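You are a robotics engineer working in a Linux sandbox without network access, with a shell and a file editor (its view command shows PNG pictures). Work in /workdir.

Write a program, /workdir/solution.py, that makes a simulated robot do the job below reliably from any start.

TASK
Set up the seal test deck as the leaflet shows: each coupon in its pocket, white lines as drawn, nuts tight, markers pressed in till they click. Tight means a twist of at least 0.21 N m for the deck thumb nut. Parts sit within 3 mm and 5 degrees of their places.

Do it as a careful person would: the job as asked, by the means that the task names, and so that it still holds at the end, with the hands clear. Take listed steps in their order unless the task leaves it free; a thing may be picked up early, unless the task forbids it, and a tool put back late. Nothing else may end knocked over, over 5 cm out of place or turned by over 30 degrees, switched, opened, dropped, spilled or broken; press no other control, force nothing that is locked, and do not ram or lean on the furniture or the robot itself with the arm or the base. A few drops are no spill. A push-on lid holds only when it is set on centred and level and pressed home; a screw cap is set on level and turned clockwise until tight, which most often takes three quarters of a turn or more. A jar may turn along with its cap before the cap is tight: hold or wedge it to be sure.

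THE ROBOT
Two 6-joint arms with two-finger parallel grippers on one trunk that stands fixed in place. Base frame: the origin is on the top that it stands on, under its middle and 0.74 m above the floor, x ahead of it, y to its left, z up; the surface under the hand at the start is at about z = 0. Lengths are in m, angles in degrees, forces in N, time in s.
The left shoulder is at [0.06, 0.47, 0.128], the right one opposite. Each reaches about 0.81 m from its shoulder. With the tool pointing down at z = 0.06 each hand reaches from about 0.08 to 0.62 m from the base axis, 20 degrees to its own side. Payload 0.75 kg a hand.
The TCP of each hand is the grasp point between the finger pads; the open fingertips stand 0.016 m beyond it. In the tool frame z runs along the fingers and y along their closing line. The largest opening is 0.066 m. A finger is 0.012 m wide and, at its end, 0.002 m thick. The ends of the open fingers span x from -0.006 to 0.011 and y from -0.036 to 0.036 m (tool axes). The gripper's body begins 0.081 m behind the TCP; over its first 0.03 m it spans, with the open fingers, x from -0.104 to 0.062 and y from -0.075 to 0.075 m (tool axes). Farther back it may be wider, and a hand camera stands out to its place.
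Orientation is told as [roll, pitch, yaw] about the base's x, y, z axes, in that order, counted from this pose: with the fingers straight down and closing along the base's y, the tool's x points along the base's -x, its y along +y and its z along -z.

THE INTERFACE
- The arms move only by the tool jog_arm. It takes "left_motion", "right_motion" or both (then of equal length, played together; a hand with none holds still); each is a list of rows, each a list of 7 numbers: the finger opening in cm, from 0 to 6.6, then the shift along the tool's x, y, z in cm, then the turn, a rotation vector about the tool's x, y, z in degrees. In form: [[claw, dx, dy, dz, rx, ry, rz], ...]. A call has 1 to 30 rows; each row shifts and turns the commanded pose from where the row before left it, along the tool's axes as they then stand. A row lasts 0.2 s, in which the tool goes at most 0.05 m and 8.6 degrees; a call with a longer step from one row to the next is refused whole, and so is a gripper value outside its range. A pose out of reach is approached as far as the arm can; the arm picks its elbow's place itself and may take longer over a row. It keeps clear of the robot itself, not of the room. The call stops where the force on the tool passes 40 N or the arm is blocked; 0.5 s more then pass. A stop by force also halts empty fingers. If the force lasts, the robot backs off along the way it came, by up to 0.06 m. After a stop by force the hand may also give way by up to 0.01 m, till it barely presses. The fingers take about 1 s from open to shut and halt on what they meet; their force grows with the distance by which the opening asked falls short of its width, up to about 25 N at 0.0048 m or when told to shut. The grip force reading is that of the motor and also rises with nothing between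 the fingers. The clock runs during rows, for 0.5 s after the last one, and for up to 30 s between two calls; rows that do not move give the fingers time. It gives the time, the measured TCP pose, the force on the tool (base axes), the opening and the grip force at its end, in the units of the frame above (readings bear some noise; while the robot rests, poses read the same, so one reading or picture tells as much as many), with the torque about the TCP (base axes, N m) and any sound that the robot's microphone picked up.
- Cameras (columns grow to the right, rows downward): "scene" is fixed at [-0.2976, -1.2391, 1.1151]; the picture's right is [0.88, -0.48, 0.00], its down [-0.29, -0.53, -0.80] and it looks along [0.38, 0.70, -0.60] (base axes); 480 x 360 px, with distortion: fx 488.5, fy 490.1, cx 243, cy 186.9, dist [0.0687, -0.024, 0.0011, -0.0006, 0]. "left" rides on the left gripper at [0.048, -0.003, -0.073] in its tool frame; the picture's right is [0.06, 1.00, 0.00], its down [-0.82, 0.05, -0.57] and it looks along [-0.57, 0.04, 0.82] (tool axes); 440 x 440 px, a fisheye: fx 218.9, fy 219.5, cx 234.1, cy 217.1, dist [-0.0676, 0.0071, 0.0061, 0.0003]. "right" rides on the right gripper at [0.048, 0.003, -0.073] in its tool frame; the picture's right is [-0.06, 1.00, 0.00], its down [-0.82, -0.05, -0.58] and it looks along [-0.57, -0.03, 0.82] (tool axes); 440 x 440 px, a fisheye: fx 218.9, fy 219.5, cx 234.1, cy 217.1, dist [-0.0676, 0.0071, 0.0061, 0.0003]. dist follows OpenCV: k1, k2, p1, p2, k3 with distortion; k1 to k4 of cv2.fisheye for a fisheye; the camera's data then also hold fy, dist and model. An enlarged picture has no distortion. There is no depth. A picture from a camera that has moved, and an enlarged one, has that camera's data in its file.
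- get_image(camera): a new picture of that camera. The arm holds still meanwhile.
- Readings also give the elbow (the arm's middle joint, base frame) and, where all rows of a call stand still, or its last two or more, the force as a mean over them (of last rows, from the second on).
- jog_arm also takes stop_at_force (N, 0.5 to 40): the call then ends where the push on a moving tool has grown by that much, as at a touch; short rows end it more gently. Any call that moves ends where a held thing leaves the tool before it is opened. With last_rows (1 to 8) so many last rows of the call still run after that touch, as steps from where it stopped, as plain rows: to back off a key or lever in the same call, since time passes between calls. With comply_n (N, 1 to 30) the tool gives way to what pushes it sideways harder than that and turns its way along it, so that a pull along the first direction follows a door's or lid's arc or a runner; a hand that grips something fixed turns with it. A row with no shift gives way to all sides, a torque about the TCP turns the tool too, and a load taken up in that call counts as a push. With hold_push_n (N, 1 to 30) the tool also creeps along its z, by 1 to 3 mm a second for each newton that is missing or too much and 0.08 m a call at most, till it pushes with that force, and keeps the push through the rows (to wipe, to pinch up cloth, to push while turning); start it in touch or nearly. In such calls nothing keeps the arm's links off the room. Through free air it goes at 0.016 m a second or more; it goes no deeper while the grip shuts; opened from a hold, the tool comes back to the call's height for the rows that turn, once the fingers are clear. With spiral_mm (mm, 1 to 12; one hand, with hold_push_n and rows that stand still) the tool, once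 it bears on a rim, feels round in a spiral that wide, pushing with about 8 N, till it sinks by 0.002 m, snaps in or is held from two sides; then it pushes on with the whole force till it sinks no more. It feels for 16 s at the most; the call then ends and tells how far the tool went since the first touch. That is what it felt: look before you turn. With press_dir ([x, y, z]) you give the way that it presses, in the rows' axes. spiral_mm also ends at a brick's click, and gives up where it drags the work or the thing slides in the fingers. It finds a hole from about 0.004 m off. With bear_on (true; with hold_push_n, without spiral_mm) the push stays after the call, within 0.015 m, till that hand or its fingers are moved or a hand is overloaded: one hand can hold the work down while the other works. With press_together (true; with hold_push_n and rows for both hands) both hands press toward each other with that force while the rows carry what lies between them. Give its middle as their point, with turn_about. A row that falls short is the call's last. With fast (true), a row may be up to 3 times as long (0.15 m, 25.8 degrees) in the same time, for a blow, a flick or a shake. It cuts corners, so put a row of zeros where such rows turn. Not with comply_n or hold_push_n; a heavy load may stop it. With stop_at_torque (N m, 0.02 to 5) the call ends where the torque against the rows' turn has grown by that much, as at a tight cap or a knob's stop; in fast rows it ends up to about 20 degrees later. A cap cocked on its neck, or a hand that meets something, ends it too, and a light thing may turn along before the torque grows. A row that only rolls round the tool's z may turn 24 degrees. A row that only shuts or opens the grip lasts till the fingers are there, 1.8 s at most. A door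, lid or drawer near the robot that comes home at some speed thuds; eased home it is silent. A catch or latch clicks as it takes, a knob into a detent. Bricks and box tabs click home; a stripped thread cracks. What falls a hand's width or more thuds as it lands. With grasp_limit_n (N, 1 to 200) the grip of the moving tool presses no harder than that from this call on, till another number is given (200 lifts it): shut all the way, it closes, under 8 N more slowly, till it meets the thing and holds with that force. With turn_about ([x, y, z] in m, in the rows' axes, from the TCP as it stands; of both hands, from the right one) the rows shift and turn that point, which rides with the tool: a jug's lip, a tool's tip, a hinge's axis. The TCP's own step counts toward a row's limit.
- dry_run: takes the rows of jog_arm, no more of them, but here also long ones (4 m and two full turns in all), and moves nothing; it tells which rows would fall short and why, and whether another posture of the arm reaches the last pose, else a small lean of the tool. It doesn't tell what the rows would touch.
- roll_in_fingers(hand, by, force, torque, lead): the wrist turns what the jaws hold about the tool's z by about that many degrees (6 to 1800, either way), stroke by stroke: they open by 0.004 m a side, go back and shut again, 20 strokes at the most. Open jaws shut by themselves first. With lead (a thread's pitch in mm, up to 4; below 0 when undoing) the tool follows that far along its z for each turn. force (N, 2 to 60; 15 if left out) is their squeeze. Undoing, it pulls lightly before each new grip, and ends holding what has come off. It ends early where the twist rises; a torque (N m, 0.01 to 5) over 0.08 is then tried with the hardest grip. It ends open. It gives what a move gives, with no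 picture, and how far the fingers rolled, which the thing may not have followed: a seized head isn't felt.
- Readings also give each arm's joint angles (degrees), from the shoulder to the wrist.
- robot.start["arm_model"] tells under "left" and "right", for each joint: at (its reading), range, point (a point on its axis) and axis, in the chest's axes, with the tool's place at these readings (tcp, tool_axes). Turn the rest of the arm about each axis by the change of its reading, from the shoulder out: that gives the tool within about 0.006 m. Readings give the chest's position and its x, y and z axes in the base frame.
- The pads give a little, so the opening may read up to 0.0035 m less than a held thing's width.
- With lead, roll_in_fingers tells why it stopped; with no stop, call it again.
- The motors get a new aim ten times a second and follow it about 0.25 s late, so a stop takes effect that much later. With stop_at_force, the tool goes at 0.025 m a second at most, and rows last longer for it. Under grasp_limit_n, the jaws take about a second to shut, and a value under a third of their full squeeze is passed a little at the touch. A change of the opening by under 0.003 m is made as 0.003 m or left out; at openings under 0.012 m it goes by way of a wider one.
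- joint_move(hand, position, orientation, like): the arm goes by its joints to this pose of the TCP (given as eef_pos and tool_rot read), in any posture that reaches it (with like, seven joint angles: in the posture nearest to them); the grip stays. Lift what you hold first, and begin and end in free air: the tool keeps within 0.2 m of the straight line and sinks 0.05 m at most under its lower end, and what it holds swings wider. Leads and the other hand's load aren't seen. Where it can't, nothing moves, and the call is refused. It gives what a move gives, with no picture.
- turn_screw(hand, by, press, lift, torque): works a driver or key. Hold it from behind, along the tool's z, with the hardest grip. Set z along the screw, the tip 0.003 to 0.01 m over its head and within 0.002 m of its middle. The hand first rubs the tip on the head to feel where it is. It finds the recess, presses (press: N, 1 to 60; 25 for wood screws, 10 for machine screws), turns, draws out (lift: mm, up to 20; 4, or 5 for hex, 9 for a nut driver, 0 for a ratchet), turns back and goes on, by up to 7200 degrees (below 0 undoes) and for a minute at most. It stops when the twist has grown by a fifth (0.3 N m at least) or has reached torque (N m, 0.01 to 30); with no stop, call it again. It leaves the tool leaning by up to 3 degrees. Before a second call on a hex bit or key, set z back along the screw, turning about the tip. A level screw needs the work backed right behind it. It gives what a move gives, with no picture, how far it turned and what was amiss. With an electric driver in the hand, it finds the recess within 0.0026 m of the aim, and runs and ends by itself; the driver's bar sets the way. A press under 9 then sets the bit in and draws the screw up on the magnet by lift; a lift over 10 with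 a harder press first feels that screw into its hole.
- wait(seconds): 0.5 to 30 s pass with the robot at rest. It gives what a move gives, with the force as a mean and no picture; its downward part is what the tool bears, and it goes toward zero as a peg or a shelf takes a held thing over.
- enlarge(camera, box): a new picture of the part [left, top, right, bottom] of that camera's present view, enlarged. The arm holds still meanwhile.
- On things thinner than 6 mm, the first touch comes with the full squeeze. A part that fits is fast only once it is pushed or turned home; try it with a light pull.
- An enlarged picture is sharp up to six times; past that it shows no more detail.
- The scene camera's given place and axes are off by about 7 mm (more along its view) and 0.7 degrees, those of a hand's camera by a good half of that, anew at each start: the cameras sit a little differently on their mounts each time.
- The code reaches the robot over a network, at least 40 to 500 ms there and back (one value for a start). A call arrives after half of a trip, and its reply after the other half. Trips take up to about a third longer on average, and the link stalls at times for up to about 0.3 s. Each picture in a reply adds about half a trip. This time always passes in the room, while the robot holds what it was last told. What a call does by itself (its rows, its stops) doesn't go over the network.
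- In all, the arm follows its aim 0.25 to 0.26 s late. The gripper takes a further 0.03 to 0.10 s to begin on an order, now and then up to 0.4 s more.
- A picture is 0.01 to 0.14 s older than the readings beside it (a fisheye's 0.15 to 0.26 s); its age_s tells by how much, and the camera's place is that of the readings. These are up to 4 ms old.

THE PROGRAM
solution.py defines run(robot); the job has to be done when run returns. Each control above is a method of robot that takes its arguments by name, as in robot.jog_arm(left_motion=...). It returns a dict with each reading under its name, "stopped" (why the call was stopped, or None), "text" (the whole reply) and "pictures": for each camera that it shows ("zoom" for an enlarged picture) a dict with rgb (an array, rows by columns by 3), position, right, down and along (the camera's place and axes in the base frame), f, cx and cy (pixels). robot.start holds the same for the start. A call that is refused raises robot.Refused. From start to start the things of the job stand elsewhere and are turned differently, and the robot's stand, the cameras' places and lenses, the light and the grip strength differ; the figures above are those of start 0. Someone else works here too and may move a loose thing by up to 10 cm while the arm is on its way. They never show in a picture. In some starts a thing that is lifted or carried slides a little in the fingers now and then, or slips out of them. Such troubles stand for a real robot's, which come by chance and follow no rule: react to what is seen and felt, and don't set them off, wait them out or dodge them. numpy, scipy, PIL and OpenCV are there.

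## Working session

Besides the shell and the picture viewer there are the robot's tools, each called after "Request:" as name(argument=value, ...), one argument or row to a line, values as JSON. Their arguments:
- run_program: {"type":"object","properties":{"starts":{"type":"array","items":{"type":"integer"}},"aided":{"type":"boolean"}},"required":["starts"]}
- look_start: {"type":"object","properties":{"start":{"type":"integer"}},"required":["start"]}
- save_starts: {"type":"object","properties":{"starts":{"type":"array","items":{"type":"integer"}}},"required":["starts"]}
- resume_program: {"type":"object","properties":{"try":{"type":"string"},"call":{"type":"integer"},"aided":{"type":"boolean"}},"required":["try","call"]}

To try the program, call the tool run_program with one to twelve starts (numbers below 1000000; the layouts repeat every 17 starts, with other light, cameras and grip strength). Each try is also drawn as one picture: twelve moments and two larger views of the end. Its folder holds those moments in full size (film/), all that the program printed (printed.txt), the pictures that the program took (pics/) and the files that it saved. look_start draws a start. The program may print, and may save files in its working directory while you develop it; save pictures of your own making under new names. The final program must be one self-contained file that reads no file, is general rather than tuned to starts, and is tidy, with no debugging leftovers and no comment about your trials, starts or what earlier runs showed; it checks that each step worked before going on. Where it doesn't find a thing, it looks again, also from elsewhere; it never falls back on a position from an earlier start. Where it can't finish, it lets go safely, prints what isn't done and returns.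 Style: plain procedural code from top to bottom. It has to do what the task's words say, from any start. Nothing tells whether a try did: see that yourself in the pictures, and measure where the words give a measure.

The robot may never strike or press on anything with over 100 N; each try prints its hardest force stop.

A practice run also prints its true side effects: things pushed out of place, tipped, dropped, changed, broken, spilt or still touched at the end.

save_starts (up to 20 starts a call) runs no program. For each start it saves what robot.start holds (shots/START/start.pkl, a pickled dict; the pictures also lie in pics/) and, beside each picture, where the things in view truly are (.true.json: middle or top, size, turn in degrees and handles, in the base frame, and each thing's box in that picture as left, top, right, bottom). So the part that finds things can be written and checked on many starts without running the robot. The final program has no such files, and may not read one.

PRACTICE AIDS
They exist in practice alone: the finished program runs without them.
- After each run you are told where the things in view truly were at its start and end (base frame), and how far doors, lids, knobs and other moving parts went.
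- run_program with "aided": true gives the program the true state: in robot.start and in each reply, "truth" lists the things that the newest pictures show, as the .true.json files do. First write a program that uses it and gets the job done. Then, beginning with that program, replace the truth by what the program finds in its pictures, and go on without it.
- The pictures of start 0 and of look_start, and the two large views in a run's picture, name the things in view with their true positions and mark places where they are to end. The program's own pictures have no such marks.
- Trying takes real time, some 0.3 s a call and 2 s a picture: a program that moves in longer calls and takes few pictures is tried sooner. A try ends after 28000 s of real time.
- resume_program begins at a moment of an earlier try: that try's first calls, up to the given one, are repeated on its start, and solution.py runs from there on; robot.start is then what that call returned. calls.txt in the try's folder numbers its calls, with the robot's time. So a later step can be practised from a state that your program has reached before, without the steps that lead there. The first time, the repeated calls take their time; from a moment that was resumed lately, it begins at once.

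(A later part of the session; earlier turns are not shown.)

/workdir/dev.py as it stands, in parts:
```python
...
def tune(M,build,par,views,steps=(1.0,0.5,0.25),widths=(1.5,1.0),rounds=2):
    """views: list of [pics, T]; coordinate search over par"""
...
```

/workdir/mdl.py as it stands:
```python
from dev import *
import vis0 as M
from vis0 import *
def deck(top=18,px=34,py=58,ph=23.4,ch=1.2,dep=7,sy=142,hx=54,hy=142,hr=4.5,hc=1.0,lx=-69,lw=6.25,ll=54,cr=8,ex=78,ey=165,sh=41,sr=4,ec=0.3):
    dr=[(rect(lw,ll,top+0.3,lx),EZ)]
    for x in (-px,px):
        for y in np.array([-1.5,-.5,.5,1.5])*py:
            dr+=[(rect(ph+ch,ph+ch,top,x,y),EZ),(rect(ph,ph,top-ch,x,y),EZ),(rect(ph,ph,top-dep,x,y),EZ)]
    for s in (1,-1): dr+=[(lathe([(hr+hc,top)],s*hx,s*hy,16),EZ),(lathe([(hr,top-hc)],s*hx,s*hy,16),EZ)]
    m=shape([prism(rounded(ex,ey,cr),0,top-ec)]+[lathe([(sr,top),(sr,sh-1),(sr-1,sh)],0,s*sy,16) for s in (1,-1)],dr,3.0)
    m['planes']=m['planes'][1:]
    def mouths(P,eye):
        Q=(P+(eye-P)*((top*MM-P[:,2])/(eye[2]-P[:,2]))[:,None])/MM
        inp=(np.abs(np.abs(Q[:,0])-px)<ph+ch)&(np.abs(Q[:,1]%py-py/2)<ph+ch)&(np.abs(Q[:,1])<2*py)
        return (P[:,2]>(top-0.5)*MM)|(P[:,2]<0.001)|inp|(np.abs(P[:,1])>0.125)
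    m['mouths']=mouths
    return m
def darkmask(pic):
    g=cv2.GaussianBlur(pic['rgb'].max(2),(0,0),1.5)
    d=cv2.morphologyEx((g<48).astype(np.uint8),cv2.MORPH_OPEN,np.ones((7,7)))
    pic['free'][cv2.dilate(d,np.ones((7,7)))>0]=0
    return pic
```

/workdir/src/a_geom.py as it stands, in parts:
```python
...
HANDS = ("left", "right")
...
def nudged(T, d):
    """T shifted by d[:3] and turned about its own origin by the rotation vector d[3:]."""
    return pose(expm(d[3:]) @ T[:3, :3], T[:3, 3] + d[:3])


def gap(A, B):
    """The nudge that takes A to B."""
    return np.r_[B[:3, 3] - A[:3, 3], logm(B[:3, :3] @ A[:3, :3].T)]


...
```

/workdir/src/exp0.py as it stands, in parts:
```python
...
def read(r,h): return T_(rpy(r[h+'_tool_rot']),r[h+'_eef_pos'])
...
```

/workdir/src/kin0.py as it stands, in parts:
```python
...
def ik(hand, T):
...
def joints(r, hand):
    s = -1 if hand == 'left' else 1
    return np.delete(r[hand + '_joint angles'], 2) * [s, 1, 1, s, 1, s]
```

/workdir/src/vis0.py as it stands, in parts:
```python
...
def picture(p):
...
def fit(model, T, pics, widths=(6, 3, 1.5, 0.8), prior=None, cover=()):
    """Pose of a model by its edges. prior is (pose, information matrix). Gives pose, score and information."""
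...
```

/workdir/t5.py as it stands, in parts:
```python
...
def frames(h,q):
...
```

View /workdir/v/a.png

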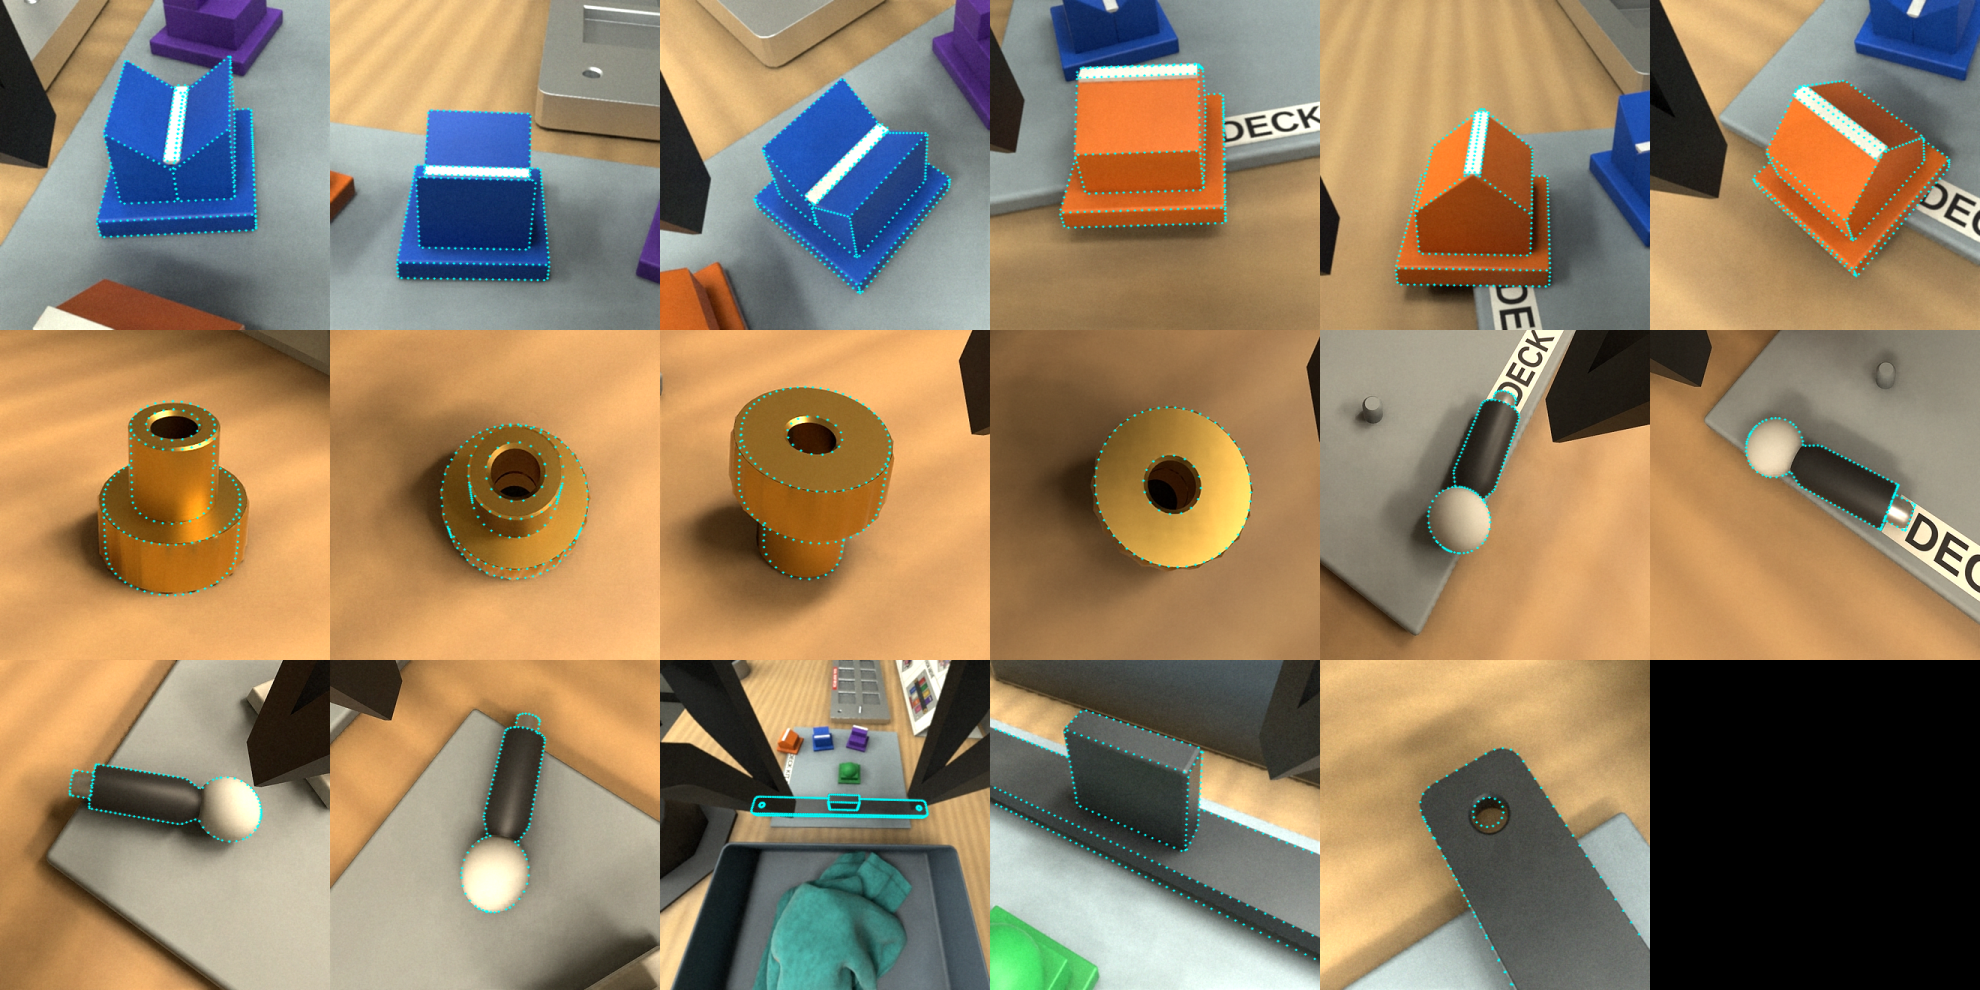

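```bash
cd /workdir; sed -e "s/^def nut.*/def nut(r=8,z=16,hr=4.3,hc=5.2,R2=14.3): return shape([lathe([(r,0),(r,z)]),lathe([(14.1,z),(R2,27)])],[(lathe([(hr,26.2)],n=16),EZ),(lathe([(hr,.8)],n=16),-EZ),(lathe([(hc,27)],n=16),EZ),(lathe([(hc,0)],n=16),-EZ)],1.5)/; s/^for n in ('step.*/for n in ('nut',):/" t9.py > t10.py; python3 t10.py; cat > t11.py <<'EOF'
from t5 import *
from exp0 import read
import glob
rows=[]
for f in ['runs/006_start0','runs/006_start8','runs/006_start10']:
    Mv=pickle.load(open(f+'/log.pkl','rb'))['moves']
    for h in HANDS:
        last=None; A=[]
        for m in Mv:
            if m['hand']!=h: continue
            if 'out of reach' in m['r']['text']: print('short',f,h); break
            qc=ik(h,m['cmd']); qm=ik(h,read(m['r'],h))
            if last is not None:
                # direction at the end of a cartesian move
                d=gap(m['cmd'],last); dq=qc-ik(h,nudged(m['cmd'],d*0.1))
                A.append(np.r_[qc-qm,dq,frames(h,qc)[2]])
            last=m['cmd']
        A=np.array(A); print(f,h,len(A))
        for j in range(6):
            k=np.abs(A[:,6+j])>0.15; s=np.sign(A[k,6+j]); t=A[k,12+j]
            X=np.c_[s,np.ones_like(s),t*(j in(1,2)),s*np.abs(t)*(j in (1,2))]; c=np.linalg.lstsq(X,A[k,j],rcond=None)[0]
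            print('   J',j,k.sum(),'d %.2f bias %.2f g %.3f dl %.3f'%tuple(c),'res %.2f'%np.std(A[k,j]-X@c),'tau %.1f'%t.mean(), 'mean lag+ %.2f lag- %.2f'%(A[k,j][s>0].mean(),A[k,j][s<0].mean()))
for i in range(17):
    s=pickle.load(open(f'shots/{i}/start.pkl','rb')); print(i,*[(s[h+'_eef_pos'],s[h+'_tool_rot'],np.round(joints(s,h)).astype(int).tolist()) for h in HANDS])
EOF
python3 t11.py
```

```text
nut 69 0.65 0 [-0.0042  0.0021  0.0033] [-0.0032 -0.0143 -0.9999] 168.0
nut 71 0.61 0 [-0.0042 -0.0013  0.0051] [-0.0106 -0.0232 -0.9997] 168.0
nut 73 0.69 0 [-0.0042  0.0053  0.0015] [ 0.0222 -0.0195  0.9996] -32.0
nut 75 0.76 0 [-0.0056 -0.0006  0.0037] [0.021  0.0012 0.9998] -32.0
nut 0.726 {'r': 8.25, 'z': 16, 'hr': 4.3, 'hc': 5.2, 'R2': 14.05}
runs/006_start0 left 34
   J 0 22 d 0.16 bias -0.09 g 0.000 dl 0.000 res 0.13 tau 0.0 mean lag+ 0.07 lag- -0.25
   J 1 24 d 0.53 bias 0.72 g -0.198 dl 0.027 res 0.19 tau 6.0 mean lag+ 0.13 lag- -0.93
   J 2 25 d 0.11 bias 5.71 g -1.824 dl 0.095 res 0.38 tau 3.1 mean lag+ 0.47 lag- -0.26
   J 3 22 d 0.19 bias -0.00 g 0.000 dl 0.000 res 0.20 tau 0.0 mean lag+ 0.19 lag- -0.20
   J 4 23 d 0.08 bias -0.16 g 0.000 dl 0.000 res 0.33 tau 0.0 mean lag+ -0.08 lag- -0.24
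   J 5 31 d 0.42 bias 0.03 g 0.000 dl 0.000 res 0.16 tau -0.0 mean lag+ 0.45 lag- -0.39
short runs/006_start0 right
runs/006_start0 right 9
   J 0 9 d 0.21 bias -0.05 g 0.000 dl 0.000 res 0.23 tau 0.0 mean lag+ 0.16 lag- -0.26
   J 1 9 d 2.18 bias -1.12 g 0.173 dl -0.252 res 0.33 tau 6.5 mean lag+ 0.55 lag- -0.56
   J 2 9 d -3.90 bias 2.12 g -0.733 dl 1.460 res 0.31 tau 3.0 mean lag+ 0.40 lag- -0.68
   J 3 7 d 0.30 bias 0.25 g 0.000 dl 0.000 res 0.09 tau 0.1 mean lag+ 0.56 lag- -0.05
   J 4 8 d 0.30 bias -0.04 g 0.000 dl 0.000 res 0.27 tau -0.0 mean lag+ 0.26 lag- -0.33
   J 5 9 d 0.37 bias 0.01 g 0.000 dl 0.000 res 0.22 tau -0.0 mean lag+ 0.38 lag- -0.35
runs/006_start8 left 25
   J 0 23 d 0.04 bias -0.07 g 0.000 dl 0.000 res 0.19 tau 0.0 mean lag+ -0.02 lag- -0.11
   J 1 24 d 0.85 bias 0.91 g -0.215 dl -0.014 res 0.23 tau 6.1 mean lag+ 0.22 lag- -0.97
   J 2 25 d -4.95 bias 10.32 g -3.285 dl 1.761 res 0.40 tau 3.1 mean lag+ 0.63 lag- -0.22
   J 3 22 d 0.21 bias -0.08 g 0.000 dl 0.000 res 0.20 tau 0.0 mean lag+ 0.12 lag- -0.29
   J 4 22 d 0.09 bias -0.19 g 0.000 dl 0.000 res 0.27 tau 0.0 mean lag+ -0.09 lag- -0.28
   J 5 24 d 0.39 bias -0.15 g 0.000 dl 0.000 res 0.22 tau 0.0 mean lag+ 0.24 lag- -0.54
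runs/006_start8 right 25
   J 0 22 d 0.15 bias 0.07 g 0.000 dl 0.000 res 0.25 tau 0.0 mean lag+ 0.22 lag- -0.08
   J 1 24 d 0.40 bias 0.88 g -0.139 dl 0.062 res 0.19 tau 5.9 mean lag+ 0.78 lag- -0.54
   J 2 24 d -0.19 bias 2.07 g -0.787 dl 0.210 res 0.33 tau 3.1 mean lag+ 0.11 lag- -0.82
   J 3 21 d 0.24 bias -0.11 g 0.000 dl 0.000 res 0.28 tau 0.0 mean lag+ 0.13 lag- -0.35
   J 4 23 d 0.18 bias 0.18 g 0.000 dl 0.000 res 0.30 tau 0.0 mean lag+ 0.36 lag- -0.00
   J 5 24 d 0.44 bias 0.06 g 0.000 dl 0.000 res 0.34 tau -0.0 mean lag+ 0.49 lag- -0.38
runs/006_start10 left 25
   J 0 22 d 0.20 bias 0.00 g 0.000 dl 0.000 res 0.16 tau 0.0 mean lag+ 0.20 lag- -0.19
   J 1 23 d 0.40 bias 0.54 g -0.195 dl 0.074 res 0.26 tau 5.0 mean lag+ 0.26 lag- -0.84
   J 2 24 d -0.60 bias 6.19 g -2.052 dl 0.450 res 0.46 tau 3.0 mean lag+ 0.73 lag- -0.67
   J 3 21 d 0.26 bias -0.22 g 0.000 dl 0.000 res 0.12 tau 0.0 mean lag+ 0.04 lag- -0.48
   J 4 23 d 0.31 bias -0.11 g 0.000 dl 0.000 res 0.35 tau -0.0 mean lag+ 0.20 lag- -0.42
   J 5 24 d 0.40 bias -0.02 g 0.000 dl 0.000 res 0.25 tau -0.0 mean lag+ 0.38 lag- -0.42
short runs/006_start10 right
runs/006_start10 right 6
   J 0 5 d 0.14 bias -0.01 g 0.000 dl 0.000 res 0.11 tau 0.0 mean lag+ 0.13 lag- -0.15
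   J 1 6 d 0.77 bias 0.73 g -0.277 dl -0.017 res 0.32 tau 6.7 mean lag+ -0.46 lag- -1.87
   J 2 5 d 12.03 bias -11.92 g 3.892 dl -3.569 res 0.01 tau 3.1 mean lag+ 1.09 lag- -0.28
   J 3 4 d 0.24 bias 1.05 g 0.000 dl 0.000 res 0.03 tau -0.1 mean lag+ 1.29 lag- 0.81
   J 4 5 d 0.38 bias -0.36 g 0.000 dl 0.000 res 0.25 tau 0.1 mean lag+ 0.02 lag- -0.74
   J 5 5 d 0.48 bias -0.17 g 0.000 dl 0.000 res 0.09 tau 0.0 mean lag+ 0.31 lag- -0.65
0 ([0.3643, 0.2049, 0.2135], [0.8, 0.9, -0.2], [-41, 9, 81, 0, 91, -41]) ([0.3456, -0.062, 0.2119], [-1.0, 0.8, 0.5], [55, 32, 47, 0, 103, 54])
1 ([0.2942, 0.1973, 0.2806], [0.8, 0.8, -0.1], [-49, 2, 78, 0, 102, -49]) ([0.3505, -0.026, 0.2115], [-1.0, 0.8, 0.6], [57, 49, 16, 0, 117, 56])
2 ([0.3433, 0.2394, 0.2547], [0.7, 0.7, -0.1], [-39, 2, 82, 0, 96, -39]) ([0.3485, -0.0428, 0.2117], [-1.1, 0.8, 0.6], [56, 38, 35, 0, 108, 55])
3 ([0.3479, 0.2312, 0.214], [0.7, 1.0, -0.2], [-40, 4, 88, 0, 89, -39]) ([0.3492, -0.0392, 0.2118], [-1.0, 0.8, 0.5], [56, 40, 33, 0, 109, 56])
4 ([0.3466, 0.3055, 0.2497], [0.5, 1.0, 0.0], [-30, -5, 91, 0, 94, -30]) ([0.3457, -0.061, 0.2117], [-1.1, 0.8, 0.6], [55, 32, 46, 0, 103, 54])
5 ([0.2938, 0.1977, 0.2987], [0.9, 0.7, -0.2], [-49, 2, 74, 0, 105, -49]) ([0.3426, -0.0761, 0.2124], [-0.9, 0.8, 0.6], [54, 28, 53, 0, 100, 54])
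6 ([0.3158, 0.1596, 0.2804], [0.9, 0.7, -0.2], [-50, 11, 66, 0, 104, -50]) ([0.3238, -0.1401, 0.2499], [-0.9, 0.8, 0.4], [51, 14, 68, 0, 100, 51])
7 ([0.3195, 0.2698, 0.289], [0.6, 1.0, -0.1], [-38, -4, 83, 0, 102, -37]) ([0.2866, -0.0108, 0.2113], [-1.3, 0.7, 0.5], [64, 37, 38, 0, 107, 63])
8 ([0.3625, 0.2068, 0.2138], [0.8, 0.9, -0.2], [-41, 9, 82, 0, 91, -41]) ([0.3481, -0.0467, 0.2121], [-1.0, 0.8, 0.5], [56, 37, 38, 0, 107, 55])
9 ([0.2933, 0.2993, 0.3065], [0.6, 0.8, 0.0], [-36, -11, 87, 0, 105, -36]) ([0.286, -0.0192, 0.2119], [-1.1, 0.7, 0.6], [63, 34, 43, 0, 104, 63])
10 ([0.3211, 0.306, 0.3112], [0.6, 0.9, -0.1], [-32, -7, 82, 0, 106, -32]) ([0.3944, -0.4704, 0.2019], [-0.1, 1.2, 0.2], [0, -4, 99, 0, 86, 0])
11 ([0.3821, 0.3727, 0.26], [0.4, 1.0, 0.0], [-17, -3, 88, 0, 97, -17]) ([0.3446, -0.0649, 0.2117], [-1.2, 0.9, 0.5], [55, 31, 48, 0, 102, 54])
12 ([0.3927, 0.2381, 0.2133], [0.7, 1.1, -0.2], [-35, 10, 80, 0, 91, -35]) ([0.3385, -0.0938, 0.2126], [-1.0, 0.8, 0.6], [54, 24, 60, 0, 98, 53])
13 ([0.2862, 0.2083, 0.2806], [0.9, 0.7, -0.2], [-49, -1, 81, 0, 101, -49]) ([0.3499, -0.0367, 0.2113], [-1.1, 0.8, -0.1], [56, 41, 30, 0, 110, 56])
14 ([0.2982, 0.2942, 0.3286], [0.7, 0.8, -0.1], [-36, -8, 80, 0, 109, -36]) ([0.287, -0.0059, 0.2113], [-1.3, 0.7, 0.6], [64, 39, 34, 0, 108, 63])
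15 ([0.3343, 0.2521, 0.2629], [0.5, 0.9, -0.1], [-38, -1, 84, 0, 98, -38]) ([0.2842, -0.0385, 0.2397], [-1.2, 0.7, 0.6], [62, 30, 44, 0, 107, 62])
16 ([0.3645, 0.2624, 0.2433], [0.6, 0.9, -0.1], [-34, 3, 84, 0, 95, -34]) ([0.2748, -0.0851, 0.2625], [-1.0, 0.6, 0.4], [61, 19, 58, 0, 105, 60])
```

```bash
cd /workdir; df -h . | tail -1; ls runs/005_start0/pics | wc -l; du -sh runs; python3 - <<'EOF'
import json,glob
seen=set()
for f in glob.glob('shots/*/pics/*.true.json'):
    for t in json.load(open(f))['things']:
        if t['name'] not in seen and 'coupon' not in t['name'][-6:]: seen.add(t['name']); print(t)
import pickle
for st in (0,8,10):
  for m in pickle.load(open(f'runs/006_start{st}/log.pkl','rb'))['log']:
    for t in m['r'].get('truth',[]):
        if t['name'] not in seen and 'coupon' not in t['name'][-6:]: seen.add(t['name']); print(t)
EOF
cat > t12.py <<'EOF'
from mdl import *
out=pickle.load(open('cal.pkl','rb')); views=[]; m=deck()
for st,(T0,R) in out.items():
    L=pickle.load(open(f'runs/006_start{st}/log.pkl','rb'))['log']
    for r in R:
        i=r['i']
        if L[i+1]['tag']=='deckz' and r['s']>0.4 and (i//3)%2==0:
            pics=[darkmask(picture(L[i]['pic'])),darkmask(picture(L[i+1]['pic']))]; pics[1]['T']=pics[0]['T']
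            T,s,H=fit(m,r['T'],pics[1:],(3,1.5,1),prior=(r['T'],r['H']*0.05)); views.append([pics[1:],T])
print(len(views))
par=tune(M,deck,dict(top=18,px=34,py=58,ph=23.4,ch=1.2,dep=7,sy=142,hx=54,hy=142,hr=4.5,hc=1.0,lx=-69,lw=6.25,ll=54,cr=8,ex=78,ey=165,ec=0.3),views,widths=(1.0,),steps=(0.5,0.25),rounds=1)
EOF
time python3 t12.py
```

```text
/dev/vda        252G  1.7G   80G   3% /
194
303M	runs
{'name': 'deck plate', 'centre': [0.368, -0.021, 0.021], 'size': [0.33, 0.156, 0.041], 'yaw': -89.0, 'tilt': 0, 'foot_top_z': [0.0, 0.041], 'box': [203, 150, 306, 243]}
{'name': 'clamp bar', 'centre': [0.343, -0.42, 0.043], 'size': [0.314, 0.03, 0.054], 'yaw': 1.0, 'tilt': 0, 'foot_top_z': [0.016, 0.07], 'box': [326, 242, 409, 330]}
{'name': 'deck thumb nut', 'centre': [0.21, 0.137, 0.014], 'size': [0.029, 0.029, 0.027], 'yaw': 25.0, 'tilt': 0, 'foot_top_z': [0.0, 0.027], 'box': [179, 184, 189, 197]}
{'name': 'tracking marker', 'centre': [0.365, 0.184, 0.016], 'size': [0.019, 0.019, 0.058], 'yaw': 114.0, 'tilt': 87, 'foot_top_z': [0.003, 0.029], 'box': [206, 150, 220, 163]}
{'name': 'coupon board', 'centre': [0.37, 0.299, 0.011], 'size': [0.24, 0.26, 0.022], 'yaw': -90.0, 'tilt': 0, 'foot_top_z': [0.0, 0.022], 'box': [135, 104, 245, 181]}
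{'name': 'deck leaflet', 'centre': [0.617, -0.05, 0.133], 'size': [0.42, 0.193, 0.265], 'yaw': -90.0, 'tilt': 0, 'foot_top_z': [0.0, 0.265], 'box': [258, 49, 414, 212]}
{'name': 'blue hose plug', 'centre': [0.388, 0.492, 0.015], 'size': [0.013, 0.013, 0.042], 'yaw': -177.0, 'tilt': 90, 'foot_top_z': [0.008, 0.021]}
{'name': 'teal t-shirt', 'centre': [0.353, -0.487, 0.036], 'corners': [[0.253, -0.558, 0.008], [0.302, -0.589, 0.008], [0.47, -0.44, 0.012], [0.388, -0.388, 0.006]], 'top_z': 0.115, 'own_corners': [[0.357, -0.567, 0.005], [0.349, -0.494, 0.005], [0.451, -0.438, 0.005], [0.276, -0.542, 0.005]], 'lies_open': 0.2, 'neck': [0.376, -0.403, 0.009], 'box': [356, 298, 426, 377]}
{'name': 'soft goods tote', 'centre': [0.362, -0.49, 0.045], 'size': [0.215, 0.3, 0.09], 'yaw': -90.0, 'tilt': 0, 'foot_top_z': [0.0, 0.09], 'box': [304, 272, 495, 379]}
{'name': 'red hose plug', 'centre': [0.316, 0.492, 0.015], 'size': [0.013, 0.013, 0.042], 'yaw': 0.0, 'tilt': 90, 'foot_top_z': [0.008, 0.021], 'box': [179, 106, 185, 113]}
{'name': 'clamp board', 'centre': [0.355, -0.329, 0.008], 'size': [0.24, 0.26, 0.016], 'yaw': -90.0, 'tilt': 0, 'foot_top_z': [0.0, 0.016]}
{'name': 'yellow hose plug', 'centre': [0.343, 0.486, 0.015], 'size': [0.013, 0.013, 0.042], 'yaw': 176.0, 'tilt': 90, 'foot_top_z': [0.008, 0.021]}
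33
0.655 {'top': 17.75, 'px': 34, 'py': 58, 'ph': 23.4, 'ch': 1.2, 'dep': 8.0, 'sy': 142, 'hx': 54, 'hy': 142, 'hr': 4.5, 'hc': 1.0, 'lx': -69, 'lw': 6.0, 'll': 55.0, 'cr': 6.5, 'ex': 78, 'ey': 165, 'ec': 0.3}
real	0m25.074s
user	0m24.522s
sys	0m0.381s
```

```bash
cd /workdir && ls -la . src runs && cat src/a_geom.py src/kin0.py
```

```text
.:
total 780
drwxr-xr-x  8 agent agent   4096 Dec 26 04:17 .
drwxr-xr-x 22 root  root    4096 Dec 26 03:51 ..
-rw-r--r--  1 agent agent    257 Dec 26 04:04 build.py
-rw-r--r--  1 agent agent 682748 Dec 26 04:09 cal.pkl
-rw-r--r--  1 agent agent   2158 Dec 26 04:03 dev.py
-rw-r--r--  1 agent agent   1188 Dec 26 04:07 mdl.py
-rw-r--r--  1 agent agent    790 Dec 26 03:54 mont.py
drwxr-xr-x  2 agent agent   4096 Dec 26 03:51 pics
drwxr-xr-x  9 agent agent   4096 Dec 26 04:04 runs
drwxr-xr-x 19 agent agent   4096 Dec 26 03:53 shots
-rw-r--r--  1 agent agent    369 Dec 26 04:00 showlog.py
-rw-r--r--  1 agent agent   7619 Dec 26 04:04 solution.py
drwxr-xr-x  2 agent agent   4096 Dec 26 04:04 src
drwxr-xr-x  3 agent agent   4096 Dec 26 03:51 start0
-rw-r--r--  1 agent agent   1518 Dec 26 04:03 t1.py
-rw-r--r--  1 agent agent   3273 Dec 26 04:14 t10.py
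-rw-r--r--  1 agent agent   1296 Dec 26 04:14 t11.py
-rw-r--r--  1 agent agent    695 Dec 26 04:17 t12.py
-rw-r--r--  1 agent agent   1299 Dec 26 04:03 t2.py
-rw-r--r--  1 agent agent    682 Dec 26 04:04 t3.py
-rw-r--r--  1 agent agent    791 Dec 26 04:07 t4.py
-rw-r--r--  1 agent agent   2292 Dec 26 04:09 t5.py
-rw-r--r--  1 agent agent    768 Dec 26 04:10 t6.py
-rw-r--r--  1 agent agent   2391 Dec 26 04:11 t7.py
-rw-r--r--  1 agent agent   2377 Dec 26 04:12 t8.py
-rw-r--r--  1 agent agent   3283 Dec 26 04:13 t9.py
drwxr-xr-x  2 agent agent   4096 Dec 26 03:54 v

runs:
total 36
drwxr-xr-x 9 agent agent 4096 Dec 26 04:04 .
drwxr-xr-x 8 agent agent 4096 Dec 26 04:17 ..
drwxr-xr-x 3 agent agent 4096 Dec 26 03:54 002_start1
drwxr-xr-x 4 agent agent 4096 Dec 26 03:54 003_start0
drwxr-xr-x 4 agent agent 4096 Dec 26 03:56 004_start0
drwxr-xr-x 4 agent agent 4096 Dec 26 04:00 005_start0
drwxr-xr-x 4 agent agent 4096 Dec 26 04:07 006_start0
drwxr-xr-x 4 agent agent 4096 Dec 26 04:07 006_start10
drwxr-xr-x 4 agent agent 4096 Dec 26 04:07 006_start8

src:
total 36
drwxr-xr-x 2 agent agent 4096 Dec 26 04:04 .
drwxr-xr-x 8 agent agent 4096 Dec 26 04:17 ..
-rw-r--r-- 1 agent agent 1883 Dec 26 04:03 a_geom.py
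-rw-r--r-- 1 agent agent 2546 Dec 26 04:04 exp0.py
-rw-r--r-- 1 agent agent 1221 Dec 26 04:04 kin0.py
-rw-r--r-- 1 agent agent 1984 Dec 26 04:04 run1.py
-rw-r--r-- 1 agent agent 8844 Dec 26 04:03 vis0.py
import cv2
import numpy as np
from scipy.spatial import ConvexHull
from scipy.spatial.transform import Rotation

HANDS = ("left", "right")
EX, EY, EZ = np.eye(3)
TOOL_DOWN = np.diag([-1.0, 1.0, -1.0])
MM = 0.001


# ---------------------------------------------------------------- poses

def unit(v):
    v = np.asarray(v, float)
    return v / np.maximum(np.linalg.norm(v, axis=-1, keepdims=True), 1e-12)


def expm(w):
    return cv2.Rodrigues(np.asarray(w, float).reshape(3, 1))[0]


def logm(R):
    return Rotation.from_matrix(R).as_rotvec()


def rot(axis, degrees):
    return expm(unit(axis) * np.radians(degrees))


def pose(R=np.eye(3), p=(0, 0, 0)):
    T = np.eye(4)
    T[:3, :3], T[:3, 3] = R, p
    return T


def inv(T):
    return pose(T[:3, :3].T, -T[:3, :3].T @ T[:3, 3])


def apply(T, points):
    return np.asarray(points) @ T[:3, :3].T + T[:3, 3]


def shifted(T, d):
    return pose(T[:3, :3], T[:3, 3] + d)


def nudged(T, d):
    """T shifted by d[:3] and turned about its own origin by the rotation vector d[3:]."""
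    return pose(expm(d[3:]) @ T[:3, :3], T[:3, 3] + d[:3])


def gap(A, B):
    """The nudge that takes A to B."""
    return np.r_[B[:3, 3] - A[:3, 3], logm(B[:3, :3] @ A[:3, :3].T)]


def angle(a, b):
    return np.degrees(np.arccos(np.clip(unit(a) @ unit(b), -1, 1)))


def swing(a, b):
    """The smallest rotation that takes direction a to direction b."""
    axis = np.cross(a, b)
    if np.linalg.norm(axis) < 1e-9:
        axis = np.cross(a, [0.3, 0.5, 0.8])
    return rot(axis, angle(a, b))


def heading(v):
    return np.degrees(np.arctan2(v[1], v[0]))


def wrap(degrees, period=360):
    return (degrees + period / 2) % period - period / 2


def tool_axes(yaw, lean=0.0):
    """Fingers down with the camera looking toward yaw; a positive lean points them that way too."""
    return rot(EZ, yaw) @ rot(EY, -lean) @ TOOL_DOWN
from a_geom import *
UPPER, FORE, HANDLEN, CROOK = 0.30594, 0.3, 0.1997, 11.31
FLANGE = np.array([[0.0, 0, 1], [0, 1, 0], [-1, 0, 0]])
SH = dict(left=np.array([0.06, 0.47, 0.128]), right=np.array([0.06, -0.47, 0.128]))
def fk(hand, q):
    R = rot(EZ, q[0]) @ rot(EY, q[1]); p = SH[hand] + R @ rot(EY, CROOK) @ EZ * UPPER
    R = R @ rot(EY, q[2] - 90); p = p + R[:, 0] * FORE
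    R = R @ rot(EX, q[3]) @ rot(EY, q[4]) @ rot(EX, q[5])
    return pose(R @ FLANGE, p + R[:, 0] * HANDLEN)
def ik(hand, T):
    w = T[:3, 3] - T[:3, 2] * HANDLEN - SH[hand]
    d = np.linalg.norm(w)
    c = (d * d - UPPER ** 2 - FORE ** 2) / (2 * UPPER * FORE)
    if abs(c) > 1: return None
    bend = np.degrees(np.arccos(c))
    q1 = heading(w)
    q2 = np.degrees(np.arctan2(np.hypot(w[0], w[1]), w[2]) - np.arctan2(FORE * np.sin(np.radians(bend)), UPPER + FORE * c)) - CROOK
    q3 = bend + CROOK
    W = (rot(EZ, q1) @ rot(EY, q2 + q3 - 90)).T @ T[:3, :3] @ FLANGE.T
    return np.r_[q1, q2, q3, np.degrees([np.arctan2(W[1, 0], -W[2, 0]), np.arccos(np.clip(W[0, 0], -1, 1)), np.arctan2(W[0, 1], W[0, 2])])]
def joints(r, hand):
    s = -1 if hand == 'left' else 1
    return np.delete(r[hand + '_joint angles'], 2) * [s, 1, 1, s, 1, s]
```

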